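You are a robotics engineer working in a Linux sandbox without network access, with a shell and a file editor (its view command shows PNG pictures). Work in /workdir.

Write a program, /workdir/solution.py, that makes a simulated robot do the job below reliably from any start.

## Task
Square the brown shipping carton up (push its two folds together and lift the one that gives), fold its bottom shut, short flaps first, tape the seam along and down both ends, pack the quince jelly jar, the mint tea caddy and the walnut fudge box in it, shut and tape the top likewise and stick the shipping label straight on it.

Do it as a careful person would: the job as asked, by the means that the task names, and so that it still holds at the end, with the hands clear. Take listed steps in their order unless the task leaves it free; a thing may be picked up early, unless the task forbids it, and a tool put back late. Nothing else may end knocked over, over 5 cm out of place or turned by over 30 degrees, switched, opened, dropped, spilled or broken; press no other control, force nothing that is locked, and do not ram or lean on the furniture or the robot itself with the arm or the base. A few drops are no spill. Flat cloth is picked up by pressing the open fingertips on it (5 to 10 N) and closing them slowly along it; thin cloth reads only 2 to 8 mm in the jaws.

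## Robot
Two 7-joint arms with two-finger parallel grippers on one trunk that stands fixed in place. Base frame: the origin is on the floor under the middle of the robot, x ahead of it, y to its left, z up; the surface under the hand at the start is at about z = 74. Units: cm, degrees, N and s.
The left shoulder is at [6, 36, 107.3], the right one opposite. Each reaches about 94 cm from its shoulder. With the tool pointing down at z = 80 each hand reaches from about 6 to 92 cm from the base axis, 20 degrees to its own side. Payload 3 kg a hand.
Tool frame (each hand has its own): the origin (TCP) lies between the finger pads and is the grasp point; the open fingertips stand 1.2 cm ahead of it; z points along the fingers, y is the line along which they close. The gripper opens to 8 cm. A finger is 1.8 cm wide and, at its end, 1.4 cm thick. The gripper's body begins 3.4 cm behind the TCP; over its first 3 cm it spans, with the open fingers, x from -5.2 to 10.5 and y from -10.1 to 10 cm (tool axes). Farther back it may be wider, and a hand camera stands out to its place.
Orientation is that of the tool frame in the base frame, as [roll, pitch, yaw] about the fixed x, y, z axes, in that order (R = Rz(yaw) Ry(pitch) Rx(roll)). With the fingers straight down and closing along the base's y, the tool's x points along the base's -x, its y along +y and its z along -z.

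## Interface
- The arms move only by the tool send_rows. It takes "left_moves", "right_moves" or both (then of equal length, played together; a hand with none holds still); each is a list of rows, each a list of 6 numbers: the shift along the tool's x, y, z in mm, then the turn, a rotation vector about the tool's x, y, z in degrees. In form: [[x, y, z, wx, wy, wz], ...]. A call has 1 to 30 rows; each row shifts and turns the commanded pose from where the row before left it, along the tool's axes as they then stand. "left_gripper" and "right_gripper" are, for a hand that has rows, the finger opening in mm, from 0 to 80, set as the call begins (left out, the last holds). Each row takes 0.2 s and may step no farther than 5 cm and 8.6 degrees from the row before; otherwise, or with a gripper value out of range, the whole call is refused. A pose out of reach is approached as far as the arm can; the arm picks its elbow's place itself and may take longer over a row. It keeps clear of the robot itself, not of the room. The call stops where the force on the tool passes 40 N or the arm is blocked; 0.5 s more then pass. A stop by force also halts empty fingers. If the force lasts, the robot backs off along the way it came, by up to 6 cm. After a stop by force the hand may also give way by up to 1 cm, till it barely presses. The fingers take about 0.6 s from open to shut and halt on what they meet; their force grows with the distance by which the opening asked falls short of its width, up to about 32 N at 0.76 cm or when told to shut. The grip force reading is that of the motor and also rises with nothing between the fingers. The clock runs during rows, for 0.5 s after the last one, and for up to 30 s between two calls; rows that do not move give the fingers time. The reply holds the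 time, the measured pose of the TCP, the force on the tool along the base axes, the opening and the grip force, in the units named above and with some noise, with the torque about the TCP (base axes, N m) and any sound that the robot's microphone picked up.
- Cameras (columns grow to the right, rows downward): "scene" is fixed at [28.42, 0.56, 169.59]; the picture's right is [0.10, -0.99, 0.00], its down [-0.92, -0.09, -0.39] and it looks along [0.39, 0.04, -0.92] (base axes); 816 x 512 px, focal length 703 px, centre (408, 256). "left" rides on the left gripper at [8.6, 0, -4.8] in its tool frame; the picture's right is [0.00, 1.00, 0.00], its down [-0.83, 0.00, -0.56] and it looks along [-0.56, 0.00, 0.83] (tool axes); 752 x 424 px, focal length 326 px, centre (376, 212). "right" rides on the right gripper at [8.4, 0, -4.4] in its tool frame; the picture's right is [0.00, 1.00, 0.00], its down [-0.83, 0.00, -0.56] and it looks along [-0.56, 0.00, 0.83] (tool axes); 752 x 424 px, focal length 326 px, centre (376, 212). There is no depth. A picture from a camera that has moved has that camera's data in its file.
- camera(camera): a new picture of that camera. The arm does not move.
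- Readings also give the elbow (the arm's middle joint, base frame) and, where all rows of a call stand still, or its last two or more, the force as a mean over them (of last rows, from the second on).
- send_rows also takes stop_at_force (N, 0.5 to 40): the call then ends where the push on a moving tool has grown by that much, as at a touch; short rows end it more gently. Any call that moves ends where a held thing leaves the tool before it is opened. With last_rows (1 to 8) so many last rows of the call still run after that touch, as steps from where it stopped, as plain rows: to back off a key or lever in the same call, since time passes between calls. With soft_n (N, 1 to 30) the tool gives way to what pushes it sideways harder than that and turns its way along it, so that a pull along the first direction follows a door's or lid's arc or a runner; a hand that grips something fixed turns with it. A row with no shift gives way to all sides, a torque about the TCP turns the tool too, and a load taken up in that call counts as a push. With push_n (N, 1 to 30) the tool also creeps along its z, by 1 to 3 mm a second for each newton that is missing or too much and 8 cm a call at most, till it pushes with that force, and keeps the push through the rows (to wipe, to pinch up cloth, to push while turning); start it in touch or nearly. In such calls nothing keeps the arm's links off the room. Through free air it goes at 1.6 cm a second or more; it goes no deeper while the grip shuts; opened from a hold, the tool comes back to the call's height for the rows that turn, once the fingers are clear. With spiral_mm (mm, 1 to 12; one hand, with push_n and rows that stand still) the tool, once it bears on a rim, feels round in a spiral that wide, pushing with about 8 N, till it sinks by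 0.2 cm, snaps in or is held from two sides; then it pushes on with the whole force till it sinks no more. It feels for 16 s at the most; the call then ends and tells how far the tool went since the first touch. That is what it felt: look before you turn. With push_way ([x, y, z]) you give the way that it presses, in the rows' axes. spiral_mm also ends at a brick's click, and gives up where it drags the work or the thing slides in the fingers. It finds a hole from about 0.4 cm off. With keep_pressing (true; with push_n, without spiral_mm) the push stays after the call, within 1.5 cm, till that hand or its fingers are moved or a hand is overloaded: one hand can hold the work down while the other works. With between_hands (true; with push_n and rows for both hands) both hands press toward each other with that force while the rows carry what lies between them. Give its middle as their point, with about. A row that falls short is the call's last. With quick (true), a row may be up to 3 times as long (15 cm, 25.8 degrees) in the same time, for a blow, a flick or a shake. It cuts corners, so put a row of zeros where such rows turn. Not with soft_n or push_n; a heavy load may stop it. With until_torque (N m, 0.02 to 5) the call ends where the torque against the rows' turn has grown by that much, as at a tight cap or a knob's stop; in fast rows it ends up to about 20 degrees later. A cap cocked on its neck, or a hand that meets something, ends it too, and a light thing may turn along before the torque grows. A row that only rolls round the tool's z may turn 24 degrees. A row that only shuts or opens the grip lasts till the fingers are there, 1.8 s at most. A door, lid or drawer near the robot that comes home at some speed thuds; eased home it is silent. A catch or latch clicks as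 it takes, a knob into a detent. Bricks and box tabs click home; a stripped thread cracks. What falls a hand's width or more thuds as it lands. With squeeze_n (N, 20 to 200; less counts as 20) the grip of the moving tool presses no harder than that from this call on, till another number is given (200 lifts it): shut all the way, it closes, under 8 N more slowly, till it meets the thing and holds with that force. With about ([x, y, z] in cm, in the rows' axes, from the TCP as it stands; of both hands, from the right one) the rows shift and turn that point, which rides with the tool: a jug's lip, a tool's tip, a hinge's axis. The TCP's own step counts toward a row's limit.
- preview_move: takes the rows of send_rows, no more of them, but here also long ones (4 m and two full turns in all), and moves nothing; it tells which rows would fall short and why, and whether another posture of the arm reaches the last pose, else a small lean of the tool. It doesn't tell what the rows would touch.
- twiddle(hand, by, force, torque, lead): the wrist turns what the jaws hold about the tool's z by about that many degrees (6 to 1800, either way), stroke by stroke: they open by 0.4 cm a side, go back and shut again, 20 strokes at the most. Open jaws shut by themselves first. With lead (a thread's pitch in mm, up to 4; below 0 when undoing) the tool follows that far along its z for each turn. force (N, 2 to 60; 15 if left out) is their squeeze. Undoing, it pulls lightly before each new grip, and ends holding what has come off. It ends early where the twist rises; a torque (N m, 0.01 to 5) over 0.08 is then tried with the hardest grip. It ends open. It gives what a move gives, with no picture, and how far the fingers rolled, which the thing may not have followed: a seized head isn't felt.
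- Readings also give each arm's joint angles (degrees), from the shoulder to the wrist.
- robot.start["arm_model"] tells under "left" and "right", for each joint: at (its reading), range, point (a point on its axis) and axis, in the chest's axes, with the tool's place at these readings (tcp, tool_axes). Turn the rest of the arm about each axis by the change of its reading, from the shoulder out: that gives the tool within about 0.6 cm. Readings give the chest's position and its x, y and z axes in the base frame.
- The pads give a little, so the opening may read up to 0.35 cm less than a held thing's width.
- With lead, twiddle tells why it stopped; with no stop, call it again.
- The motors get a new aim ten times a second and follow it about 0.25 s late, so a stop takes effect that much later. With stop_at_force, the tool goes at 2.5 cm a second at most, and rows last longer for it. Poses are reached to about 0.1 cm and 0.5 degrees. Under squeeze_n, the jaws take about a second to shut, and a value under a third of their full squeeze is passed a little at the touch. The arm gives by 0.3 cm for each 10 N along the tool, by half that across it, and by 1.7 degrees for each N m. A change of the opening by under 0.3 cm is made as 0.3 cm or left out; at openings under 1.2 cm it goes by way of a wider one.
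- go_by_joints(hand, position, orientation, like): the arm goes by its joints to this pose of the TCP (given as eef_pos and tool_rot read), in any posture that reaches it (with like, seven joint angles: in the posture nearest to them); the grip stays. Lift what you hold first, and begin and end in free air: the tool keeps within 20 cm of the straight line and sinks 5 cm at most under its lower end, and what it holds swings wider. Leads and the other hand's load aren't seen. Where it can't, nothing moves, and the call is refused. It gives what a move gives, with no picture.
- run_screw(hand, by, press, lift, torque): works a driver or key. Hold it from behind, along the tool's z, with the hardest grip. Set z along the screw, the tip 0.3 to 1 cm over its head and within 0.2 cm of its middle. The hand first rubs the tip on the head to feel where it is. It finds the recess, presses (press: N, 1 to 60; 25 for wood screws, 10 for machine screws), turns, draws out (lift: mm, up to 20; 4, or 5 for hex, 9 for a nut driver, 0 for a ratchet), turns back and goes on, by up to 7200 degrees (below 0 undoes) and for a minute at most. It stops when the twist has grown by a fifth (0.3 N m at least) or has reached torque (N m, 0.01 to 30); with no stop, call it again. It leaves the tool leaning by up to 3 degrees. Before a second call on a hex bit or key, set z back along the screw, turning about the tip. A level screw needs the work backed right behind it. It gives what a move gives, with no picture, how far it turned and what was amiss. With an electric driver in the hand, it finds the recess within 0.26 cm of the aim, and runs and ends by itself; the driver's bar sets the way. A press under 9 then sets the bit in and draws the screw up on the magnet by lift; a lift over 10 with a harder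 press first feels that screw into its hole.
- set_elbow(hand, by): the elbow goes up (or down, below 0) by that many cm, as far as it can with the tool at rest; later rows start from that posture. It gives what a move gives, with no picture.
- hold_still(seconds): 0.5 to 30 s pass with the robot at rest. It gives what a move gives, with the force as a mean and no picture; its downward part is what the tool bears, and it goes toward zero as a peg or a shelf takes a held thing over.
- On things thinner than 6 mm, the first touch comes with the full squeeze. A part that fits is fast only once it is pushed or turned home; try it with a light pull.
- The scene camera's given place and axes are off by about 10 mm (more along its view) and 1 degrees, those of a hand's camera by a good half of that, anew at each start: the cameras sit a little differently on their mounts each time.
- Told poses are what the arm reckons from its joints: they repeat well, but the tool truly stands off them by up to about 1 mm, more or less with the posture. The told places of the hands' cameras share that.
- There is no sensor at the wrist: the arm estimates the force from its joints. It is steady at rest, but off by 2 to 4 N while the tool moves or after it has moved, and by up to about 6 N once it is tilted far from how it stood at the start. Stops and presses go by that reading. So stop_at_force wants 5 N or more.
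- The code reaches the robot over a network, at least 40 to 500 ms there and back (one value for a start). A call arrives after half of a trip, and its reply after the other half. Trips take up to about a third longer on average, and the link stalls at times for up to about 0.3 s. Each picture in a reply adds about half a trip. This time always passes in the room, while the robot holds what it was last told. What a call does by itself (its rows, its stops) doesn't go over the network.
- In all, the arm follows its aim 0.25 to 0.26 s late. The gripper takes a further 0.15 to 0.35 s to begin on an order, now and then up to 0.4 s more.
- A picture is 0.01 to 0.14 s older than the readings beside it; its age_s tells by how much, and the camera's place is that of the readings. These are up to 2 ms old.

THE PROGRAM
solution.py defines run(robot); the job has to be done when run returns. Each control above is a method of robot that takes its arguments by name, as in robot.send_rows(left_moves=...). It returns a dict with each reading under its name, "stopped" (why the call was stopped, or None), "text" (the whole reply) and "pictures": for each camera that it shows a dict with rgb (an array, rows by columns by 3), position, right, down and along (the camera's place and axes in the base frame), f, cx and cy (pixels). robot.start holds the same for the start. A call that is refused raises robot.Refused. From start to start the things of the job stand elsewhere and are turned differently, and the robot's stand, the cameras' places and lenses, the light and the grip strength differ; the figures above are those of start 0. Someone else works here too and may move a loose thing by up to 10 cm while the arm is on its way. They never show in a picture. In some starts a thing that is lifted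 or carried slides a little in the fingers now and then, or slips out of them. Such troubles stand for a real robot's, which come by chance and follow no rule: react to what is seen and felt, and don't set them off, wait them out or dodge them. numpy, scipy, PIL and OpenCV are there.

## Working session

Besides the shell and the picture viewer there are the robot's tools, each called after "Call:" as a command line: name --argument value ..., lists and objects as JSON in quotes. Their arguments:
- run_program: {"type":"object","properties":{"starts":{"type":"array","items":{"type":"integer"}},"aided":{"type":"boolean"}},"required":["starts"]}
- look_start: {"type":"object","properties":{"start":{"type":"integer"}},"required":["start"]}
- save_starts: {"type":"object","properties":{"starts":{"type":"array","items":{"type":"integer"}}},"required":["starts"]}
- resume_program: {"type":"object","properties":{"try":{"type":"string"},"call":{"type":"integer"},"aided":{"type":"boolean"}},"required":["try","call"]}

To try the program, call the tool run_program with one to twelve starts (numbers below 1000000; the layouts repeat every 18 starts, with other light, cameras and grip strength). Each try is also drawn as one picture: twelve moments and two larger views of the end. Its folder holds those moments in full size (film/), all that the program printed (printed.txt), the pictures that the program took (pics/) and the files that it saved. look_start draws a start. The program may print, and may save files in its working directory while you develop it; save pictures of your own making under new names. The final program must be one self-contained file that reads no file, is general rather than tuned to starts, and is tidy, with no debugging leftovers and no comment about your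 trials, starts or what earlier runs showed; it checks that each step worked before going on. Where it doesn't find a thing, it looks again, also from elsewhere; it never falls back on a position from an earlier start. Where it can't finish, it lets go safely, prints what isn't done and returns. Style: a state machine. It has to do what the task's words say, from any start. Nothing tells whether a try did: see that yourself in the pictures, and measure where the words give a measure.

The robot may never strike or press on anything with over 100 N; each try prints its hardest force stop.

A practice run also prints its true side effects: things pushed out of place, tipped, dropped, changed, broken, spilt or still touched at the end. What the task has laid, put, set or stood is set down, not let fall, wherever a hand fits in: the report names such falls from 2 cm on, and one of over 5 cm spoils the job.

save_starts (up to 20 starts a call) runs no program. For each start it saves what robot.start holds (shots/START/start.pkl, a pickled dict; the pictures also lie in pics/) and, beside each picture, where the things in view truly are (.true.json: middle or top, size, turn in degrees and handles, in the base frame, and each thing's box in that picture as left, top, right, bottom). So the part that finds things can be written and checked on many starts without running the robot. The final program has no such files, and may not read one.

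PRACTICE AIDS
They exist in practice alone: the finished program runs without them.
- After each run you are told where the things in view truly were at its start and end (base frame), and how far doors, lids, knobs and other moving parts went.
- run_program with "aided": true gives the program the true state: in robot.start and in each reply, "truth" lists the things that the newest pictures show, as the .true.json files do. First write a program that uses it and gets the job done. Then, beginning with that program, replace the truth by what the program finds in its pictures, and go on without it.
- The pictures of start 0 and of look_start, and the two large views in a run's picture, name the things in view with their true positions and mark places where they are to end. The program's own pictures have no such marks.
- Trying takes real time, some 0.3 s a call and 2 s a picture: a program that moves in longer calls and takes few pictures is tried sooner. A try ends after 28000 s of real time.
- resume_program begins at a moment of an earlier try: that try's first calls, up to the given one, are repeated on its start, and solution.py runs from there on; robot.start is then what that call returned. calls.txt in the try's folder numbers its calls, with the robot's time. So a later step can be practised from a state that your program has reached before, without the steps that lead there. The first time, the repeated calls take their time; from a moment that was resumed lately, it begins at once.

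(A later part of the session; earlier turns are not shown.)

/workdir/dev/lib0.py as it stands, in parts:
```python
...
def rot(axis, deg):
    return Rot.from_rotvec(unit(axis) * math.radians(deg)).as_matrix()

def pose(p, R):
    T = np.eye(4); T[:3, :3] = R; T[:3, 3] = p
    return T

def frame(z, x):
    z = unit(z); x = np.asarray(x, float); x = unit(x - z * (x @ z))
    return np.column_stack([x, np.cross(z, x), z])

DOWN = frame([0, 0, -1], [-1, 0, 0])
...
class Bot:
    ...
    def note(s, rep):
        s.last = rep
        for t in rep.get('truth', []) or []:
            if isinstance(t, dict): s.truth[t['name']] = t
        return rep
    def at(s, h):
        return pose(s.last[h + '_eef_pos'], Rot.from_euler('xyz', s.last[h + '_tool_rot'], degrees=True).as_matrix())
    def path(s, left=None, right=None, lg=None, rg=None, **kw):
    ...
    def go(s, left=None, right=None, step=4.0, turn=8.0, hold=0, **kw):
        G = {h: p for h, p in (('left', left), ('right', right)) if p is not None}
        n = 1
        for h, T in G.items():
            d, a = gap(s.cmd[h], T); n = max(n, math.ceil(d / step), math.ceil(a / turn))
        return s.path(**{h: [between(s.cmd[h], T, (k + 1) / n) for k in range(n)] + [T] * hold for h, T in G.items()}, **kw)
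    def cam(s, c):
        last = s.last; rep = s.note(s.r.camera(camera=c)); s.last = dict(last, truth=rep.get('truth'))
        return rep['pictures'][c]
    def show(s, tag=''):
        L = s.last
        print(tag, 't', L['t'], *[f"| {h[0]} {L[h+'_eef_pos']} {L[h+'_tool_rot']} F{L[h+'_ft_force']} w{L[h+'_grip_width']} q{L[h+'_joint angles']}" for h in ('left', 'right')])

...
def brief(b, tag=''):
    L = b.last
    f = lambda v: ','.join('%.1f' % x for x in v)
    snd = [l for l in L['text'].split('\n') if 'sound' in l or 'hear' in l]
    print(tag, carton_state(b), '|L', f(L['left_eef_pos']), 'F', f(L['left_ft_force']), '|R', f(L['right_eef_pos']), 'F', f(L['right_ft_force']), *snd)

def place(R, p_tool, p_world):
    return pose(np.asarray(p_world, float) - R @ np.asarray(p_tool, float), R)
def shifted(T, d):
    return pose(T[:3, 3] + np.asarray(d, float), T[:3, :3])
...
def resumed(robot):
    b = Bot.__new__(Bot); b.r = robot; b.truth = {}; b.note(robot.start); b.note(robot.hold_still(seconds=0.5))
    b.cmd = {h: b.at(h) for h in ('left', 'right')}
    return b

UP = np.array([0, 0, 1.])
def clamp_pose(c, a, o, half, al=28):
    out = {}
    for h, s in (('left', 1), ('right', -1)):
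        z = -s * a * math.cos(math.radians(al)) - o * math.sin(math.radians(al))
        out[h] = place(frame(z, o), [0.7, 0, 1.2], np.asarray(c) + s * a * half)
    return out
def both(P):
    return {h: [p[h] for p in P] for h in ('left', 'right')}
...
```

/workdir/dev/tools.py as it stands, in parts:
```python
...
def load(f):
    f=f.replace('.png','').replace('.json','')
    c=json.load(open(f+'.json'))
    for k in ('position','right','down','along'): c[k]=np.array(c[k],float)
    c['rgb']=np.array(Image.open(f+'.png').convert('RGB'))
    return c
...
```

```bash
cd /workdir; cat > tmp/lay.py <<'EOF'
import json, math, numpy as np, glob
def things(k):
    T={}
    for c in ('left','right','scene'):
        for t in json.load(open(f'shots/{k}/pics/000_{c}.true.json'))['things']: T[t['name']]=t
    return T
def corners(t,l,w):
    a=math.radians(t['yaw']);u=np.array([math.cos(a),math.sin(a)]);v=np.array([-u[1],u[0]])
    return np.array([np.array(t['centre'][:2])+s*u*l/2+r*v*w/2 for s,r in((1,1),(1,-1),(-1,-1),(-1,1))])
if __name__=='__main__':
  for k in range(18):
    T=things(k); c=T.get('brown shipping carton')
    if c: cx,cy=c['centre'][:2]
    else: cx,cy=T['brown shipping carton back wall']['centre'][:2]; cy+=15
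    o=np.array([cx,cy+11.3]); r=np.array([cx,cy-26.3])
    s=f'{k:2d} {cx:.1f} {cy:5.1f} L:'
    for n in ('quince jelly jar','mint tea caddy','walnut fudge box'):
        s+=' '+n[0]+('(%.0f,%.1f)'%tuple(T[n]['centre'][:2]-o) if n in T else '?')
    if 'gift board' in T:
        P=corners(T['gift board'],10,29)-o; i=P[:,1].argmin(); s+=' board(%.0f,%.1f) y%d'%(*P[i],T['gift board']['yaw'])
    s+=' R:'
    if 'mailing board' in T:
        P=corners(T['mailing board'],27.5,33)-r; i=P[:,1].argmax(); s+=' mb(%.0f,%.1f) y%d'%(*P[i],T['mailing board']['yaw'])
    if 'label feeder' in T:
        P=corners(T['label feeder'],12,11.8)-r; P=P[np.argsort(-P[:,1])[:2]]; P=P[np.argsort(P[:,0])]; s+=' fd(%.1f,%.1f)(%.0f,%.1f)'%(*P[0],*P[1])
    if 'red tape gun' in T: s+=' gun(%.0f,%.0f)'%tuple(T['red tape gun']['centre'][:2]-r)
    print(s)
EOF
python3 tmp/lay.py
```

```text
 0 64.2  11.5 L: q(18,10.5) m(8,11.7) w(-1,12.9) board(22,5.0) y83 R: mb(16,0.2) y-86 fd(2.8,-1.2)(15,-0.4) gun(-1,-20)
 1 69.2   1.5 L: q(-10,10.3) m(-1,9.9) w(9,9.4) board(13,4.1) y-93 R: mb(-13,-0.4) y-95 gun(0,-20)
 2 69.2   1.5 L: q(12,8.3) m(3,11.8) w(-6,15.2) board(14,1.9) y69 R: fd(7.5,-3.7)(19,-5.4)
 3 64.2   6.5 L: q(-10,8.2) m(-0,9.4) w(9,10.7) board(-14,2.7) y-83 R: mb(-13,0.4) y-100 fd(6.5,-3.6)(18,-5.6) gun(-2,-21)
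 4 64.2  11.5 L: q(-10,7.0) m(-0,8.5) w(9,10.1) board(-14,1.1) y-80 R:
 5 69.2   1.5 L: q(-7,9.9) m(2,11.1) w(12,12.3) board(-12,4.4) y-83 R: mb(17,0.5) y-88 fd(3.9,-0.5)(16,-0.1) gun(-1,-19)
 6 69.2   1.5 L: q(-9,13.3) m(0,11.5) w(9,9.7) board(13,3.8) y-101 R: mb(-15,-3.6) y-90 fd(5.2,-4.1)(17,-4.1)
 7 64.2  -3.5 L: q(-8,16.6) m(0,12.6) w(9,8.6) board(11,1.9) y-115 R: fd(2.1,-1.9)(14,-0.7)
 8 64.2   6.5 L: q(7,10.0) m(-3,9.0) w(-12,8.0) board(-17,2.5) y96 R: mb(-15,-1.9) y-90 fd(4.8,-2.6)(17,-2.6) gun(-0,-21)
 9 64.2  11.5 L: q(-10,11.9) m(-1,10.6) w(9,9.4) board(13,3.6) y-98 R: fd(5.1,-3.6)(17,-3.4)
10 64.2   6.5 L: q(-10,9.3) m(-1,8.8) w(9,8.2) board(13,3.0) y-93 R: fd(3.1,-2.3)(15,-2.5)
11 69.2   1.5 L: q(-10,14.1) m(-1,12.3) w(9,10.5) board(13,4.6) y-101 R: mb(17,0.4) y-84 fd(4.5,-1.5)(16,-0.3)
12 64.2   1.5 L: q(-10,10.8) m(-0,11.1) w(9,11.5) board(-14,5.7) y-88 R: fd(4.9,-3.3)(17,-4.1)
13 69.2   1.5 L: q(8,7.7) m(-1,9.9) w(-11,12.1) board(11,1.5) y76 R: mb(19,-1.7) y-87 fd(5.9,-2.9)(18,-2.3)
14 69.2  -3.5 L: q(-10,11.9) m(0,11.9) w(10,12.0) board(14,6.9) y-90 R: mb(-14,0.1) y-94 fd(5.8,-1.9)(18,-2.7) gun(-0,-20)
15 74.2   1.5 L: q(-13,13.3) m(-4,11.0) w(6,8.7) board(9,2.6) y-104 R: mb(-13,-0.5) y-95 gun(0,-21)
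16 74.2   6.5 L: q(-10,15.3) m(-1,12.4) w(8,9.5) board(12,3.4) y-107 R: mb(-14,-1.9) y-91 fd(6.6,-2.8)(18,-3.0) gun(1,-21)
17 74.2  16.5 L: q(6,7.3) m(-3,9.2) w(-12,11.0) board(10,1.5) y79 R:
```

```bash
cd /workdir; cat >> dev/lib0.py <<'EOF'

def part(b, n):
    return np.array(b.truth['brown shipping carton ' + n]['centre'])
def wall(b):
    T = {t['name']: t for t in b.last.get('truth', [])}
    for n, f in (('left wall', 0), ('right wall', 0), ('back wall', 1)):
        if 'brown shipping carton ' + n in T:
            v = T['brown shipping carton ' + n]['now']; return 180 - v if f else v
PARK = dict(left=pose([52, 33, 108], DOWN), right=pose([52, -33, 108], DOWN))
EOF
cat > dev/s1.py <<'EOF'
def run(robot):
    b = Bot(robot)
    b.go(**PARK); b.cam('scene')
    c = part(b, 'back wall') + [0, 15, 0]
    p = np.array([c[0], c[1] - 8.5, 0])
    b.go(right=pose(p + [0, 0, 90], DOWN), rg=80); b.go(right=pose(p + [0, 0, 77.8], DOWN), step=2)
    b.go(right=pose(p + [0, 0, 75.5], DOWN), step=.4, stop_at_force=6)
    T = shifted(b.cmd['right'], [0, 0, -.6]); b.go(right=T)
    b.go(right=shifted(T, [-7.3, 1.7, 0]), step=.7); b.go(right=shifted(b.cmd['right'], [0, 0, 12]), step=2)
    b.go(**PARK); b.cam('scene'); brief(b, 'dragged')
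    c = part(b, 'back wall') + [0, 15, 0]
    RL = frame([0, 0, -1], [0, -1, 0]); RR = frame([0, 0, -1], [0, -1, 0])
    yl = c[1] + 11.3; yr = c[1] - 26.3
    xl = c[0]; xr = c[0] - 1
    b.go(left=pose([xl, yl + 1.3, 92], RL), right=pose([xr, yr - 1.3, 90], RR), lg=40, rg=40); b.show()
    b.go(left=pose([xl, yl + 1.3, 75.4], RL), right=pose([xr, yr - 1.3, 75.4], RR), step=1.5); brief(b, 'down')
    b.go(left=pose([xl, yl - 1.5, 75.4], RL), right=pose([xr, yr + 1.5, 75.4], RR), step=.2, stop_at_force=6); brief(b, 'push')
    y0 = b.cmd['left'][1, 3]
    b.go(right=shifted(b.cmd['right'], [0, 1.2, 0]), left=shifted(b.cmd['left'], [0, -1.2, 0]), step=.3); brief(b, 'load')
    def arc(a, pre):
        t = math.radians(a)
        return pose([xl, y0 + 1.2 - pre - 22.3 * (1 - math.cos(t)), 75.4 + 22.3 * (math.sin(t) - .035) - min(.8, (a - 2) / 30)], RL)
    for a, pre in ((3, 2.5), (5, 2.5), (7, 2.4), (10, 2.0), (16, 1.5), (24, .8), (35, .4), (45, 0), (52, 0)):
        b.go(left=arc(a, pre), step=.3 if a < 12 else .6); brief(b, 'arc %g' % a)
        if a == 7 and wall(b) < 4: return
    b.cam('scene')
EOF
cat dev/lib0.py dev/s1.py > solution.py
```

```text
(no output)
```

Call:
run_program --starts '[0]' --aided true

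```text
start 0: the program ran to its end; ended at 38 s after 24 calls; force stops 0; side effects: pc carton is still touched; pc carton back is still touched; pc carton left is still touched; picture: runs/024_start0/film.png
truly, at the start (base frame, cm): brown shipping carton middle [64.2, 11.5, 74.2], turned -90.0 degrees; quince jelly jar middle [81.8, 33.3, 78.7], turned 83.0 degrees; brown shipping carton inside top [59.7, 11.5, 81.8], turned -90.0 degrees; mint tea caddy middle [72.4, 34.5, 78.9], turned 83.0 degrees; walnut fudge box middle [62.9, 35.7, 77.2], turned 83.0 degrees; shipping label middle [70.7, -21.8, 82.7], turned -86.0 degrees; label feeder middle [73.3, -21.6, 78.9], turned -86.0 degrees; brown shipping carton back wall middle [64.2, -3.5, 75.1], turned to 178.0 degrees (shut 90.0, open 0.0); brown shipping carton back top flap middle [73.1, -3.5, 75.1], turned to 0.0 degrees (shut 90.0, open 0.0); red tape gun middle [63.2, -34.8, 78.1], turned 4.0 degrees; brown shipping carton back bottom flap middle [55.3, -3.5, 75.1], turned to 0.0 degrees (shut 90.0, open 0.0); mailing board middle [64.3, -29.5, 74.6], turned -86.0 degrees; brown shipping carton left bottom flap middle [55.7, 15.0, 74.8], turned to 0.0 degrees (shut 90.0, open 0.0); gift board middle [72.4, 34.5, 74.6], turned 83.0 degrees; brown shipping carton left wall middle [64.2, 15.0, 74.8], turned to 2.0 degrees (shut 90.0, open 0.0); brown shipping carton front bottom flap middle [55.3, 11.5, 74.2], turned to 0.0 degrees (shut 90.0, open 0.0)
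truly, at the end (base frame, cm): brown shipping carton middle [57.6, 10.3, 82.4], turned -90.0 degrees; quince jelly jar middle [81.8, 33.3, 78.7], turned 83.0 degrees; brown shipping carton inside top [53.1, 4.6, 87.5], turned -90.0 degrees; mint tea caddy middle [72.4, 34.5, 78.9], turned 83.0 degrees; walnut fudge box middle [62.9, 35.7, 77.2], turned 83.0 degrees; shipping label middle [70.7, -21.8, 82.7], turned -86.0 degrees; brown shipping carton left wall middle [57.6, 9.9, 91.2], turned to 50.3 degrees (shut 90.0, open 0.0); brown shipping carton right wall middle [57.5, -4.7, 74.4], turned to 50.3 degrees (shut 90.0, open 0.0); brown shipping carton right bottom flap middle [49.0, -4.6, 74.4], turned to 0.0 degrees (shut 90.0, open 0.0); brown shipping carton back wall middle [57.5, -5.0, 83.2], turned to 129.7 degrees (shut 90.0, open 0.0); brown shipping carton left top flap middle [66.1, 9.9, 91.2], turned to 0.0 degrees (shut 90.0, open 0.0); brown shipping carton left bottom flap middle [49.1, 10.0, 91.2], turned to 0.0 degrees (shut 90.0, open 0.0); brown shipping carton right top flap middle [66.0, -4.7, 74.4], turned to 0.1 degrees (shut 90.0, open 0.0); brown shipping carton back bottom flap middle [48.6, -4.9, 83.2], turned to 0.0 degrees (shut 90.0, open 0.0); brown shipping carton back top flap middle [66.3, -5.1, 83.2], turned to 0.0 degrees (shut 90.0, open 0.0); brown shipping carton front top flap middle [66.4, 10.2, 82.4], turned to 0.1 degrees (shut 90.0, open 0.0)
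truly, parts that move: brown shipping carton back wall turns from 90 (shut) to 0 (open) degrees: 178 at the start, 129.7 to 178 on the way, 129.7 at the end; brown shipping carton back top flap turns from 90 (shut) to 0 (open) degrees: 0 at the start, 0 to 0 on the way, 0 at the end; brown shipping carton back bottom flap turns from 90 (shut) to 0 (open) degrees: 0 at the start, 0 to 0 on the way, 0 at the end; brown shipping carton left bottom flap turns from 90 (shut) to 0 (open) degrees: 0 at the start, 0 to 0 on the way, 0 at the end; brown shipping carton left wall turns from 90 (shut) to 0 (open) degrees: 2 at the start, 2 to 50.3 on the way, 50.3 at the end; brown shipping carton front bottom flap turns from 90 (shut) to 0 (open) degrees: 0 at the start, 0 to 0 on the way, 0 at the end; brown shipping carton left top flap turns from 90 (shut) to 0 (open) degrees: 0 at the start, 0 to 0 on the way, 0 at the end; brown shipping carton front top flap turns from 90 (shut) to 0 (open) degrees: 0 at the start, 0 to 0.1 on the way, 0.1 at the end
dragged C[57.4,13.1,74.2] y-90 t0 W -,-,2 B 0,-,0,- T 0,-,0,- |L 52.0,33.0,108.0 F -1.1,-0.3,0.8 |R 52.0,-33.1,108.0 F 1.0,1.3,-2.0
 t 19.2 | l [57.47, 25.68, 92.02] [-179.9, 0.2, -89.9] F[-0.7, -0.6, 1.3] w3.99 q[-0.1, 9.0, 11.4, 132.0, -3.2, 39.2, 103.8] | r [56.41, -14.61, 90.01] [179.8, -0.3, -89.8] F[2.1, 1.9, -0.2] w3.99 q[18.0, 14.4, 5.1, 127.5, -2.3, 38.5, -65.6]
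down C[57.4,13.1,74.2] y-90 t0 W -,178,2 B 0,-,0,0 T 0,-,0,0 |L 57.4,25.8,75.5 F 0.1,0.3,-0.1 |R 56.4,-14.6,75.3 F 1.9,-0.2,1.9
push C[57.4,13.1,74.2] y-90 t0 W -,178,2 B 0,-,0,0 T 0,-,0,0 |L 57.4,25.0,75.5 F -0.3,1.4,0.0 |R 56.5,-13.8,75.3 F 0.2,0.2,-0.9
load C[57.5,13.1,74.2] y-90 t0 W -,178,2 B 0,-,0,0 T 0,-,0,0 |L 57.5,25.0,75.5 F -1.4,26.8,3.9 |R 56.5,-13.7,75.3 F -2.0,-25.3,4.0
arc 3 C[57.5,13.1,74.2] y-90 t0 W -,178,2 B 0,-,0,0 T 0,-,0,0 |L 57.5,24.9,75.7 F -0.4,28.8,0.0 |R 56.5,-13.8,75.3 F 1.0,-24.3,1.7
arc 5 C[57.5,13.1,74.6] y-90 t2 W -,176,3 B 0,-,0,0 T 0,-,0,0 |L 57.5,24.9,76.4 F 0.6,28.6,-0.1 |R 56.5,-13.8,75.3 F 0.4,-24.7,1.4
arc 7 C[57.5,13.1,75.0] y-90 t4 W -,174,5 B 0,-,0,0 T 0,-,0,0 |L 57.5,24.9,77.1 F -0.3,29.5,1.4 |R 56.5,-13.8,75.3 F 0.3,-24.9,1.8
arc 10 C[57.5,13.2,75.5] y-90 t7 W -,171,8 B 0,-,0,0 T 0,-,0,0 |L 57.5,24.9,78.2 F 0.2,22.7,1.4 |R 56.5,-13.7,75.3 F -0.1,-23.1,2.1
arc 16 C[57.5,13.1,76.6] y-90 t13 W -,165,14 B 0,-,0,0 T 0,-,0,0 |L 57.5,24.6,80.3 F -0.5,18.9,1.7 |R 56.5,-13.6,75.3 F -0.1,-20.4,1.1
arc 24 C[57.5,13.0,78.0] y-90 t20 W -,158,21 B 0,-,0,0 T 0,-,0,0 |L 57.5,24.1,83.1 F 0.5,14.5,3.0 |R 56.5,-13.3,75.3 F 0.1,-15.4,-0.5
arc 35 C[57.5,12.2,79.9] y-90 t31 W -,147,32 B 0,-,0,0 T 0,-,0,0 |L 57.5,22.4,86.8 F -0.8,14.9,5.4 |R 56.5,-13.3,75.3 F -0.5,-15.8,0.3
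arc 45 C[57.6,11.2,81.4] y-90 t41 W -,136,43 B 0,-,0,0 T 0,-,0,0 |L 57.6,20.2,89.9 F -0.7,12.5,8.1 |R 56.5,-13.3,75.3 F 0.0,-14.6,-0.2
arc 52 C[57.6,10.3,82.4] y-90 t48 W -,129,50 B 0,-,0,0 T 0,-,0,0 |L 57.6,18.3,91.9 F -2.5,16.4,11.0 |R 56.5,-13.3,75.3 F -0.7,-14.1,-0.8
```

```bash
cd /workdir; cat > dev/s2.py <<'EOF'
def run(robot):
    b = resumed(robot); b.cam('scene')
    RL = frame([0, 0, -1], [0, -1, 0]); RR = RL
    L = 22.3
    e = lambda a: np.array([0, L * math.cos(math.radians(a)), L * math.sin(math.radians(a))])
    pl = b.at('left')[:3, 3] + [0, -.2, 0]; pr = (b.at('right') @ [-.9, 0, 1.2, 1])[:3] + [0, .2, 0]
    d = np.array([5, 11.5, 0])
    b.go(left=pose(pl + d, RL), right=place(RR, [-.9, 0, 1.2], pr + d), step=.8); brief(b, 'shift')
    pl = pl + d; pr = pr + d
    b.go(right=place(rot([1, 0, 0], 22) @ RR, [-.9, 0, 1.2], pr + [0, .5, .9]), turn=4); brief(b, 'tilt')
    for a in (60, 70, 78, 85):
        b.go(left=pose(pl + e(a) - e(50.3) + [0, max(0, (a - 76) * .12), 0], RL), step=.7); brief(b, 'arc %g' % a)
    b.go(left=shifted(b.cmd['left'], [0, 0, -3]), step=.6); brief(b, 'slide')
    b.go(left=shifted(b.cmd['left'], [0, 0, -2]), step=.3, stop_at_force=8); brief(b, 'down')
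    b.go(left=shifted(b.cmd['left'], [0, 0, -.4])); brief(b, 'press')
    b.go(right=shifted(b.cmd['right'], [0, -3, 1])); brief(b, 'right off')
    b.go(right=shifted(b.cmd['right'], [-3, -8, 25])); b.go(right=PARK['right']); b.cam('scene'); brief(b, 'right away')
    p0 = b.cmd['left'][:3, 3].copy(); a0 = wall(b)
    for a in (95, 105, 115, 125, 135):
        b.go(left=pose(p0 + e(a) - e(a0), RL), step=.7); brief(b, 'over %g' % a)
    b.cam('scene')
    for a in (125, 115, 105, 95, 88):
        b.go(left=pose(p0 + e(a) - e(a0) + [0, .2, .3], RL), step=.8); brief(b, 'back %g' % a)
    b.go(left=shifted(b.cmd['left'], [0, 2, 1]), step=.5); b.go(left=shifted(b.cmd['left'], [0, 3, 7])); b.go(**PARK); b.cam('scene'); brief(b, 'free')
EOF
cat dev/lib0.py dev/s2.py > solution.py
```

```text
(no output)
```

Call:
resume_program --try "runs/024_start0" --call 24 --aided true

```text
start 0: the program ran to its end; ended at 82 s after 30 calls; force stops 2, the hardest at 49 N; side effects: none; picture: runs/025_start0/film.png
truly, at the start (base frame, cm): brown shipping carton middle [64.2, 11.5, 74.2], turned -90.0 degrees; quince jelly jar middle [81.8, 33.3, 78.7], turned 83.0 degrees; brown shipping carton inside top [59.7, 11.5, 81.8], turned -90.0 degrees; mint tea caddy middle [72.4, 34.5, 78.9], turned 83.0 degrees; walnut fudge box middle [62.9, 35.7, 77.2], turned 83.0 degrees; shipping label middle [70.7, -21.8, 82.7], turned -86.0 degrees; label feeder middle [73.3, -21.6, 78.9], turned -86.0 degrees; brown shipping carton back wall middle [64.2, -3.5, 75.1], turned to 178.0 degrees (shut 90.0, open 0.0); brown shipping carton back top flap middle [73.1, -3.5, 75.1], turned to 0.0 degrees (shut 90.0, open 0.0); red tape gun middle [63.2, -34.8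, 78.1], turned 4.0 degrees; brown shipping carton back bottom flap middle [55.3, -3.5, 75.1], turned to 0.0 degrees (shut 90.0, open 0.0); mailing board middle [64.3, -29.5, 74.6], turned -86.0 degrees; brown shipping carton left bottom flap middle [55.7, 15.0, 74.8], turned to 0.0 degrees (shut 90.0, open 0.0); gift board middle [72.4, 34.5, 74.6], turned 83.0 degrees; brown shipping carton left wall middle [64.2, 15.0, 74.8], turned to 2.0 degrees (shut 90.0, open 0.0); brown shipping carton front bottom flap middle [55.3, 11.5, 74.2], turned to 0.0 degrees (shut 90.0, open 0.0)
truly, at the end (base frame, cm): brown shipping carton middle [62.8, 19.9, 85.1], turned -90.0 degrees; quince jelly jar middle [81.8, 33.3, 78.7], turned 83.0 degrees; brown shipping carton inside top [58.3, 12.4, 86.7], turned -90.0 degrees; mint tea caddy middle [72.4, 34.5, 78.9], turned 83.0 degrees; walnut fudge box middle [62.9, 35.7, 77.2], turned 83.0 degrees; shipping label middle [70.7, -21.8, 82.7], turned -86.0 degrees; brown shipping carton left bottom flap middle [54.3, 14.5, 96.1], turned to 0.0 degrees (shut 90.0, open 0.0); brown shipping carton left wall middle [62.8, 14.5, 96.1], turned to 78.0 degrees (shut 90.0, open 0.0); brown shipping carton front bottom flap middle [53.9, 19.9, 85.1], turned to 0.0 degrees (shut 90.0, open 0.0); brown shipping carton left top flap middle [71.3, 14.5, 96.1], turned to 0.0 degrees (shut 90.0, open 0.0); red tape gun middle [63.2, -34.8, 78.1], turned 4.0 degrees; brown shipping carton front top flap middle [71.7, 19.9, 85.1], turned to 0.1 degrees (shut 90.0, open 0.0); mailing board middle [64.3, -29.5, 74.6], turned -86.0 degrees; brown shipping carton back bottom flap middle [53.8, 4.6, 85.2], turned to 0.0 degrees (shut 90.0, open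 0.0); label feeder middle [73.3, -21.6, 78.9], turned -86.0 degrees; brown shipping carton back wall middle [62.7, 4.5, 85.2], turned to 102.0 degrees (shut 90.0, open 0.0)
truly, parts that move: brown shipping carton back wall turns from 90 (shut) to 0 (open) degrees: 178 at the start, 45 to 178 on the way, 102 at the end; brown shipping carton back top flap turns from 90 (shut) to 0 (open) degrees: 0 at the start, 0 to 0 on the way, -0 at the end; brown shipping carton back bottom flap turns from 90 (shut) to 0 (open) degrees: 0 at the start, 0 to 0 on the way, 0 at the end; brown shipping carton left bottom flap turns from 90 (shut) to 0 (open) degrees: 0 at the start, 0 to 0 on the way, 0 at the end; brown shipping carton left wall turns from 90 (shut) to 0 (open) degrees: 2 at the start, 2 to 135 on the way, 78 at the end; brown shipping carton front bottom flap turns from 90 (shut) to 0 (open) degrees: 0 at the start, 0 to 0 on the way, 0 at the end; brown shipping carton left top flap turns from 90 (shut) to 0 (open) degrees: 0 at the start, 0 to 0 on the way, 0 at the end; brown shipping carton front top flap turns from 90 (shut) to 0 (open) degrees: 0 at the start, 0 to 0.1 on the way, 0.1 at the end
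 F 1.8,-6.1,-2.0
arc 78 C[62.6,17.6,85.1] y-91 t79 W 81,98,81 B 0,0,0,0 T 0,-,0,0 |L 62.7,20.3,97.0 F -1.5,5.7,7.6 |R 61.6,-1.7,75.6 F 2.0,-6.8,-2.8
arc 85 C[62.7,17.1,85.3] y-91 t87 W 89,91,89 B 0,0,0,0 T 0,-,0,0 |L 62.7,18.3,97.4 F -1.6,3.9,9.1 |R 61.5,-1.6,75.6 F 2.3,-4.9,-2.8
STOP stopped in row 4 (left hand): the force on the tool passed its limit at 49 
slide C[62.8,17.0,85.3] y-91 t88 W 88,91,88 B 0,0,0,0 T 0,-,0,0 |L 62.8,18.1,97.4 F -1.5,2.3,4.4 |R 61.6,-1.7,75.6 F 0.9,-0.3,-1.8
down C[62.8,17.0,85.3] y-91 t88 W 88,91,88 B 0,0,0,0 T 0,-,0,0 |L 62.8,18.1,97.5 F -0.1,1.7,1.7 |R 61.6,-1.7,75.6 F 0.2,0.1,-1.0
press C[62.8,17.0,85.3] y-91 t88 W 88,91,88 B 0,0,0,0 T 0,-,0,0 |L 62.8,18.1,97.4 F -0.9,2.5,7.5 |R 61.6,-1.7,75.6 F 0.5,0.6,-1.0
right off C[62.8,17.0,85.3] y-91 t88 W 88,91,88 B 0,0,0,0 T 0,-,0,0 |L 62.8,18.1,97.4 F -1.2,2.1,7.8 |R 61.5,-4.7,76.6 F 1.0,0.9,0.4
right away C[62.8,17.0,85.3] y-91 t88 W 88,91,88 B 0,0,0,0 T 0,-,0,0 |L 62.8,18.1,97.4 F -1.7,1.7,7.4 |R 52.1,-33.6,107.6 F 1.9,1.9,-0.2
over 95 C[62.8,15.7,85.3] y90 t95 W 95,85,95 B 0,0,0,0 T 0,-,0,0 |L 62.8,15.5,97.4 F -2.5,0.6,9.6 |R 52.1,-33.5,107.5 F 2.4,2.0,0.0
over 105 C[62.7,13.7,85.0] y89 t106 W 105,74,105 B 0,0,0,0 T 0,-,0,0 |L 62.7,11.4,96.7 F -3.6,-0.7,9.4 |R 52.1,-33.5,107.5 F 2.5,2.0,0.2
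over 115 C[62.8,12.4,84.2] y90 t118 W 117,62,117 B 0,0,0,0 T 0,-,0,0 |L 62.8,8.0,95.1 F -1.0,-0.5,4.1 |R 52.1,-33.5,107.5 F 2.1,1.3,0.6
over 125 C[62.8,10.7,83.2] y90 t128 W 127,52,127 B 0,0,0,0 T 0,-,0,0 |L 62.8,4.6,93.0 F -0.3,0.1,0.4 |R 52.1,-33.5,107.5 F 1.8,1.2,0.1
over 135 C[62.8,9.1,82.8] y90 t140 W 135,45,135 B 0,0,0,0 T 0,-,0,0 |L 62.8,1.4,91.1 F -1.3,-0.2,10.6 |R 52.1,-33.5,107.5 F 1.6,2.1,0.0
back 125 C[62.8,10.8,83.4] y90 t128 W -,53,126 B 0,0,0,0 T 0,-,0,0 |L 62.8,4.8,93.3 F -0.9,0.3,-0.4 |R 52.1,-33.5,107.5 F 1.8,2.2,-0.4
back 115 C[62.8,12.5,84.3] y90 t117 W -,63,117 B 0,0,0,0 T 0,-,0,0 |L 62.8,8.2,95.3 F -0.6,1.3,0.7 |R 52.1,-33.5,107.5 F 2.6,1.5,-0.8
back 105 C[62.8,14.4,84.9] y90 t107 W -,72,107 B 0,0,0,0 T 0,-,0,0 |L 62.8,11.8,96.7 F -0.6,0.9,-1.0 |R 52.1,-33.5,107.5 F 2.0,1.1,-0.4
back 95 C[62.8,16.3,85.3] y90 t97 W -,83,97 B 0,0,0,0 T 0,-,0,0 |L 62.7,15.7,97.3 F -1.0,0.1,1.2 |R 52.1,-33.5,107.5 F 1.6,1.2,0.1
back 88 C[62.8,17.6,85.4] y-132 t90 W -,90,89 B 0,0,0,0 T 0,-,0,0 |L 62.8,18.4,97.5 F -1.6,-0.5,2.0 |R 52.1,-33.5,107.5 F 1.7,1.0,0.0
free C[62.8,19.9,85.1] y-90 t78 W -,102,78 B 0,-,0,0 T 0,-,0,- |L 52.0,33.0,108.0 F 0.1,0.1,-0.3 |R 52.1,-33.5,107.5 F 1.5,0.2,-0.3
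```

```bash
cd /workdir; head -7 runs/025_start0/printed.txt | cut -c1-170; tail -31 runs/025_start0/calls.txt | tr '\n' ';'
```

```text
STOP stopped in row 16 (right hand): the force on the tool passed its limit at 4
shift C[62.0,20.4,82.5] y-90 t48 W 47,132,47 B 0,0,0,0 T 0,-,0,0 |L 62.0,28.5,91.9 F -1.0,2.8,0.3 |R 61.0,-3.2,75.3 F 0.9,0.1,-0.5
tilt C[62.3,21.3,82.8] y-90 t51 W 53,126,53 B 0,0,0,0 T 0,-,0,0 |L 62.2,28.9,92.6 F -0.3,12.1,12.3 |R 61.6,-2.1,75.6 F -1.5,-13.0,-0.2
arc 60 C[62.6,20.3,83.8] y-91 t60 W 62,117,62 B 0,0,0,0 T 0,-,0,0 |L 62.7,26.6,94.5 F -2.6,6.8,7.2 |R 61.5,-1.7,75.7 F 1.5,-6.9,-1.8
arc 70 C[62.6,18.6,84.6] y-91 t70 W 73,106,73 B 0,0,0,0 T 0,-,0,0 |L 62.6,23.0,96.1 F -2.0,4.4,8.5 |R 61.5,-1.7,75.7 F 1.8,-6.1,-2.0
arc 78 C[62.6,17.6,85.1] y-91 t79 W 81,98,81 B 0,0,0,0 T 0,-,0,0 |L 62.7,20.3,97.0 F -1.5,5.7,7.6 |R 61.6,-1.7,75.6 F 2.0,-6.8,-2.8
arc 85 C[62.7,17.1,85.3] y-91 t87 W 89,91,89 B 0,0,0,0 T 0,-,0,0 |L 62.7,18.3,97.4 F -1.6,3.9,9.1 |R 61.5,-1.6,75.6 F 2.3,-4.9,-2.8
24 38.4 s camera;25 39.5 s hold_still;26 39.5 s camera;27 43.2 s send_rows;28 45.0 s send_rows;29 46.5 s send_rows;30 48.2 s send_rows;31 49.8 s send_rows;32 50.9 s send_rows;33 52.3 s send_rows;34 53.4 s send_rows;35 54.1 s send_rows;36 54.9 s send_rows;37 57.0 s send_rows;38 59.9 s send_rows;39 60.0 s camera;40 61.4 s send_rows;41 63.2 s send_rows;42 65.0 s send_rows;43 66.7 s send_rows;44 68.5 s send_rows;45 68.5 s camera;46 70.3 s send_rows;47 71.8 s send_rows;48 73.4 s send_rows;49 74.9 s send_rows;50 76.3 s send_rows;51 77.8 s send_rows;52 78.8 s send_rows;53 81.7 s send_rows;54 81.8 s camera;
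```

```bash
cd /workdir; ls runs/025_start0/film; cat > dev/s3.py <<'EOF'
def run(robot):
    b = resumed(robot); b.cam('scene')
    RL = frame([0, 0, -1], [0, -1, 0])
    b.note(robot.hold_still(seconds=10)); brief(b, 'held')
    e = lambda a: np.array([0, 22.3 * math.cos(math.radians(a)), 22.3 * math.sin(math.radians(a))])
    p0 = np.array([62.8, 18.1, 97.1])
    for a in (125, 105, 88):
        b.go(left=pose(p0 + e(a) - e(88) + [0, .2, .3], RL), step=.8)
    b.go(left=shifted(b.cmd['left'], [0, 2, 1]), step=.5); b.go(left=shifted(b.cmd['left'], [0, 3, 7])); b.go(**PARK); b.cam('scene'); brief(b, 'free')
    b.note(robot.hold_still(seconds=10)); brief(b, 'later')
EOF
cat dev/lib0.py dev/s3.py > solution.py
```

```text
00_0s.png
01_12s.png
02_19s.png
03_31s.png
04_38s.png
05_40s.png
06_51s.png
07_57s.png
08_67s.png
09_75s.png
10_82s.png
11_82s.png
```

Call:
resume_program --try "runs/025_start0" --call 45 --aided true

```text
start 0: the program ran to its end; ended at 103 s after 11 calls; force stops 2, the hardest at 49 N; side effects: none; picture: runs/026_start0/film.png
truly, at the start (base frame, cm): brown shipping carton middle [64.2, 11.5, 74.2], turned -90.0 degrees; quince jelly jar middle [81.8, 33.3, 78.7], turned 83.0 degrees; brown shipping carton inside top [59.7, 11.5, 81.8], turned -90.0 degrees; mint tea caddy middle [72.4, 34.5, 78.9], turned 83.0 degrees; walnut fudge box middle [62.9, 35.7, 77.2], turned 83.0 degrees; shipping label middle [70.7, -21.8, 82.7], turned -86.0 degrees; label feeder middle [73.3, -21.6, 78.9], turned -86.0 degrees; brown shipping carton back wall middle [64.2, -3.5, 75.1], turned to 178.0 degrees (shut 90.0, open 0.0); brown shipping carton back top flap middle [73.1, -3.5, 75.1], turned to 0.0 degrees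 (shut 90.0, open 0.0); red tape gun middle [63.2, -34.8, 78.1], turned 4.0 degrees; brown shipping carton back bottom flap middle [55.3, -3.5, 75.1], turned to 0.0 degrees (shut 90.0, open 0.0); mailing board middle [64.3, -29.5, 74.6], turned -86.0 degrees; brown shipping carton left bottom flap middle [55.7, 15.0, 74.8], turned to 0.0 degrees (shut 90.0, open 0.0); gift board middle [72.4, 34.5, 74.6], turned 83.0 degrees; brown shipping carton left wall middle [64.2, 15.0, 74.8], turned to 2.0 degrees (shut 90.0, open 0.0); brown shipping carton front bottom flap middle [55.3, 11.5, 74.2], turned to 0.0 degrees (shut 90.0, open 0.0)
truly, at the end (base frame, cm): brown shipping carton middle [62.8, 19.1, 85.4], turned 89.0 degrees; quince jelly jar middle [81.8, 33.3, 78.7], turned 83.0 degrees; mint tea caddy middle [72.4, 34.5, 78.9], turned 83.0 degrees; walnut fudge box middle [62.9, 35.7, 77.2], turned 83.0 degrees; shipping label middle [70.7, -21.8, 82.7], turned -86.0 degrees; brown shipping carton left bottom flap middle [54.2, 11.2, 96.5], turned to 0.0 degrees (shut 90.0, open 0.0); brown shipping carton front bottom flap middle [53.9, 19.2, 85.4], turned to 0.0 degrees (shut 90.0, open 0.0); brown shipping carton left wall middle [62.7, 11.1, 96.5], turned to 91.6 degrees (shut 90.0, open 0.0); brown shipping carton left top flap middle [71.2, 11.0, 96.5], turned to 0.0 degrees (shut 90.0, open 0.0); red tape gun middle [63.2, -34.8, 78.1], turned 4.0 degrees; brown shipping carton front top flap middle [71.7, 19.0, 85.4], turned to 0.1 degrees (shut 90.0, open 0.0); mailing board middle [64.3, -29.5, 74.6], turned -86.0 degrees; brown shipping carton back bottom flap middle [53.7, 3.8, 85.4], turned to 0.0 degrees (shut 90.0, open 0.0); label feeder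 middle [73.3, -21.6, 78.9], turned -86.0 degrees; brown shipping carton back wall middle [62.6, 3.7, 85.4], turned to 88.4 degrees (shut 90.0, open 0.0); gift board middle [72.4, 34.5, 74.6], turned 83.0 degrees
truly, parts that move: brown shipping carton back wall turns from 90 (shut) to 0 (open) degrees: 178 at the start, 45 to 178 on the way, 88.4 at the end; brown shipping carton back top flap turns from 90 (shut) to 0 (open) degrees: 0 at the start, 0 to 0 on the way, -0 at the end; brown shipping carton back bottom flap turns from 90 (shut) to 0 (open) degrees: 0 at the start, 0 to 0 on the way, 0 at the end; brown shipping carton left bottom flap turns from 90 (shut) to 0 (open) degrees: 0 at the start, 0 to 0 on the way, 0 at the end; brown shipping carton left wall turns from 90 (shut) to 0 (open) degrees: 2 at the start, 2 to 135 on the way, 91.6 at the end; brown shipping carton front bottom flap turns from 90 (shut) to 0 (open) degrees: 0 at the start, 0 to 0 on the way, 0 at the end; brown shipping carton right wall turns from 90 (shut) to 0 (open) degrees: 50.3 at the start, 47.8 to 135 on the way, 91.6 at the end; brown shipping carton right bottom flap turns from 90 (shut) to 0 (open) degrees: 0 at the start, 0 to 0.2 on the way, 0.2 at the end
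held C[62.8,9.1,82.8] y90 t140 W 135,45,135 B 0,0,0,0 T 0,0,-,0 |L 62.8,1.4,91.2 F -0.5,-0.1,10.3 |R 52.1,-33.5,107.5 F 1.4,2.1,0.0
free C[62.8,19.1,85.4] y89 t92 W -,88,91 B 0,-,0,0 T 0,-,0,- |L 51.9,33.1,107.7 F -0.8,0.8,0.4 |R 52.1,-33.0,108.1 F 2.1,4.0,-0.3
later C[62.8,19.1,85.4] y89 t92 W -,88,91 B 0,-,0,0 T 0,-,0,- |L 51.9,33.1,107.6 F -1.0,0.4,0.5 |R 52.1,-33.1,108.1 F 2.4,4.3,-0.7
```

```bash
cd /workdir; cat > dev/f5.py <<'EOF'
def run(robot):
    b = resumed(robot); b.cam('scene')
    a = np.array([0.015, 1, 0]); c = np.array([62.7, 11.4, 86.5])
    o = rot(a, -45) @ UP
    b.go(**clamp_pose(c + [0, 0, 14], a, o, 15), lg=50, rg=50)
    b.go(**clamp_pose(c, a, o, 9.5), step=2)
    half = 7.85 - .9
    b.go(**clamp_pose(c, a, o, half), step=.4, hold=2); brief(b, 'squeeze')
    for dz in (2, 7):
        b.go(**clamp_pose(c + [0, 0, dz], a, o, half), step=.7, hold=2); brief(b, 'lift')
        if dz == 2 and part(b, 'left wall')[2] < 97.5: return
    c2 = np.array([66, 2, 93.5])
    b.go(**clamp_pose(c2, a, o, half), step=1.5); brief(b, 'carry')
    for t in (0, 45):
        P = [clamp_pose(c2, a, rot(a, t - 45 + 5 * (k + 1)) @ UP, half) for k in range(9)]
        b.path(**both(P)); b.cam('scene'); brief(b, 'roll')
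    o = rot(a, 45) @ UP
    c2[2] = 86.6
    b.go(**clamp_pose(c2 + [0, 0, 2], a, o, half), step=1); brief(b, 'down')
    b.go(**clamp_pose(c2, a, o, half), step=.5, hold=3); brief(b, 'down')
    b.go(**clamp_pose(c2, a, o, 10), step=.5); brief(b, 'free')
    b.go(**clamp_pose(c2 + [0, 0, 14], a, o, 16), step=3)
    b.go(**PARK); b.cam('scene'); brief(b, 'end')
EOF
cat dev/lib0.py dev/f5.py > solution.py; tail -3 runs/026_start0/calls.txt
```

```text
54 92.4 s send_rows
55 92.5 s camera
56 103.1 s hold_still
```

Call:
resume_program --try "runs/026_start0" --call 55 --aided true

```text
start 0: the program ran to its end; ended at 103 s after 6 calls; force stops 0; side effects: pc carton is still touched; pc carton back is still touched; picture: runs/027_start0/film.png
truly, at the start (base frame, cm): brown shipping carton middle [64.2, 11.5, 74.2], turned -90.0 degrees; quince jelly jar middle [81.8, 33.3, 78.7], turned 83.0 degrees; brown shipping carton inside top [59.7, 11.5, 81.8], turned -90.0 degrees; mint tea caddy middle [72.4, 34.5, 78.9], turned 83.0 degrees; walnut fudge box middle [62.9, 35.7, 77.2], turned 83.0 degrees; shipping label middle [70.7, -21.8, 82.7], turned -86.0 degrees; label feeder middle [73.3, -21.6, 78.9], turned -86.0 degrees; brown shipping carton back wall middle [64.2, -3.5, 75.1], turned to 178.0 degrees (shut 90.0, open 0.0); brown shipping carton back top flap middle [73.1, -3.5, 75.1], turned to 0.0 degrees (shut 90.0, open 0.0); red tape gun middle [63.2, -34.8, 78.1], turned 4.0 degrees; brown shipping carton back bottom flap middle [55.3, -3.5, 75.1], turned to 0.0 degrees (shut 90.0, open 0.0); mailing board middle [64.3, -29.5, 74.6], turned -86.0 degrees; brown shipping carton left bottom flap middle [55.7, 15.0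, 74.8], turned to 0.0 degrees (shut 90.0, open 0.0); gift board middle [72.4, 34.5, 74.6], turned 83.0 degrees; brown shipping carton left wall middle [64.2, 15.0, 74.8], turned to 2.0 degrees (shut 90.0, open 0.0); brown shipping carton front bottom flap middle [55.3, 11.5, 74.2], turned to 0.0 degrees (shut 90.0, open 0.0)
truly, at the end (base frame, cm): brown shipping carton middle [62.7, 19.1, 85.4], turned 90.0 degrees; quince jelly jar middle [81.8, 33.3, 78.7], turned 83.0 degrees; mint tea caddy middle [72.4, 34.5, 78.9], turned 83.0 degrees; walnut fudge box middle [62.9, 35.7, 77.2], turned 83.0 degrees; shipping label middle [70.7, -21.8, 82.7], turned -86.0 degrees; brown shipping carton back wall middle [62.7, 3.8, 85.4], turned to 89.3 degrees (shut 90.0, open 0.0); brown shipping carton front top flap middle [71.6, 19.1, 85.4], turned to 0.1 degrees (shut 90.0, open 0.0); brown shipping carton back top flap middle [71.6, 3.8, 85.4], turned to -0.0 degrees (shut 90.0, open 0.0); brown shipping carton back bottom flap middle [53.8, 3.8, 85.4], turned to 0.0 degrees (shut 90.0, open 0.0); brown shipping carton front bottom flap middle [53.8, 19.2, 85.4], turned to 0.0 degrees (shut 90.0, open 0.0); brown shipping carton left wall middle [62.7, 11.3, 96.5], turned to 90.7 degrees (shut 90.0, open 0.0); brown shipping carton left top flap middle [71.2, 11.3, 96.5], turned to 0.0 degrees (shut 90.0, open 0.0); brown shipping carton left bottom flap middle [54.2, 11.3, 96.5], turned to 0.0 degrees (shut 90.0, open 0.0); brown shipping carton right wall middle [62.7, 11.6, 74.2], turned to 90.7 degrees (shut 90.0, open 0.0); brown shipping carton right bottom flap middle [54.2, 11.6, 74.2], turned to 0.2 degrees (shut 90.0, open 0.0); gift board middle [72.4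, 34.5, 74.6], turned 83.0 degrees
truly, parts that move: brown shipping carton back wall turns from 90 (shut) to 0 (open) degrees: 178 at the start, 45 to 178 on the way, 89.3 at the end; brown shipping carton back top flap turns from 90 (shut) to 0 (open) degrees: 0 at the start, 0 to 0 on the way, -0 at the end; brown shipping carton back bottom flap turns from 90 (shut) to 0 (open) degrees: 0 at the start, 0 to 0 on the way, 0 at the end; brown shipping carton left bottom flap turns from 90 (shut) to 0 (open) degrees: 0 at the start, 0 to 0 on the way, 0 at the end; brown shipping carton left wall turns from 90 (shut) to 0 (open) degrees: 2 at the start, 2 to 135 on the way, 90.7 at the end; brown shipping carton front bottom flap turns from 90 (shut) to 0 (open) degrees: 0 at the start, 0 to 0 on the way, 0 at the end; brown shipping carton left top flap turns from 90 (shut) to 0 (open) degrees: 0 at the start, 0 to 0 on the way, 0 at the end; brown shipping carton front top flap turns from 90 (shut) to 0 (open) degrees: 0.1 at the start, 0.1 to 0.1 on the way, 0.1 at the end
squeeze C[62.7,19.1,85.4] y90 t91 W 90,89,90 B 0,0,0,0 T 0,-,0,0 |L 62.9,20.8,86.4 F -1.3,19.5,-2.2 |R 62.8,2.1,86.2 F 0.5,-15.3,2.8
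lift C[62.7,19.1,85.4] y90 t91 W 90,89,90 B 0,0,0,0 T 0,-,0,0 |L 62.9,20.8,88.4 F -1.1,18.5,-2.0 |R 62.8,2.1,88.2 F -0.9,-13.8,0.3
```

```bash
cd /workdir; cat > dev/f6.py <<'EOF'
def run(robot):
    b = resumed(robot); b.cam('scene')
    b.go(right=pose([62.7, 11.3, 104], DOWN), left=pose([50, 42, 108], DOWN), rg=60); b.go(right=pose([62.7, 11.3, 99], DOWN), step=2)
    b.go(right=pose([62.7, 11.3, 97], DOWN), step=.3, stop_at_force=6)
    T = shifted(b.cmd['right'], [0, 0, -.45]); b.go(right=T, hold=2); brief(b, 'press')
    b.go(right=shifted(T, [2, 0, 0]), step=.4, hold=2); brief(b, 'drag')
    b.go(right=T, step=.4, hold=2); brief(b, 'back')
    b.go(right=shifted(T, [0, 0, 8])); b.go(**PARK)
    a = np.array([0.0, 1, 0]); c = np.array([62.7, 11.4, 88])
    o = UP
    b.go(**clamp_pose(c + [0, 0, 14], a, o, 15, 10), lg=50, rg=50)
    b.go(**clamp_pose(c, a, o, 9.5, 10), step=2)
    half = 7.85 - .9
    b.go(**clamp_pose(c, a, o, half, 10), step=.4, hold=2); brief(b, 'squeeze')
    b.go(**clamp_pose(c + [2, 0, 0], a, o, half, 10), step=.5, hold=2); brief(b, 'x')
    b.go(**clamp_pose(c + [2, 0, 2], a, o, half, 10), step=.5, hold=2); brief(b, 'lift')
    b.go(**clamp_pose(c + [0, 0, 0], a, o, half, 10), step=.5, hold=2); brief(b, 'down')
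    b.go(**clamp_pose(c + [0, 0, 0], a, o, half, 0), step=.5, hold=2); brief(b, 'level')
    b.go(**clamp_pose(c + [0, 0, 2], a, o, half, 0), step=.5, hold=2); brief(b, 'lift'); b.cam('scene')
    b.go(**clamp_pose(c + [0, 0, 0], a, o, half, 0), step=.5, hold=2)
    b.go(**clamp_pose(c + [0, 0, 2], a, o, half, 0), step=.5, hold=2, push_n=12, between_hands=True); brief(b, 'between'); print(b.last['text'][:400])
EOF
cat dev/lib0.py dev/f6.py > solution.py
```

```text
(no output)
```

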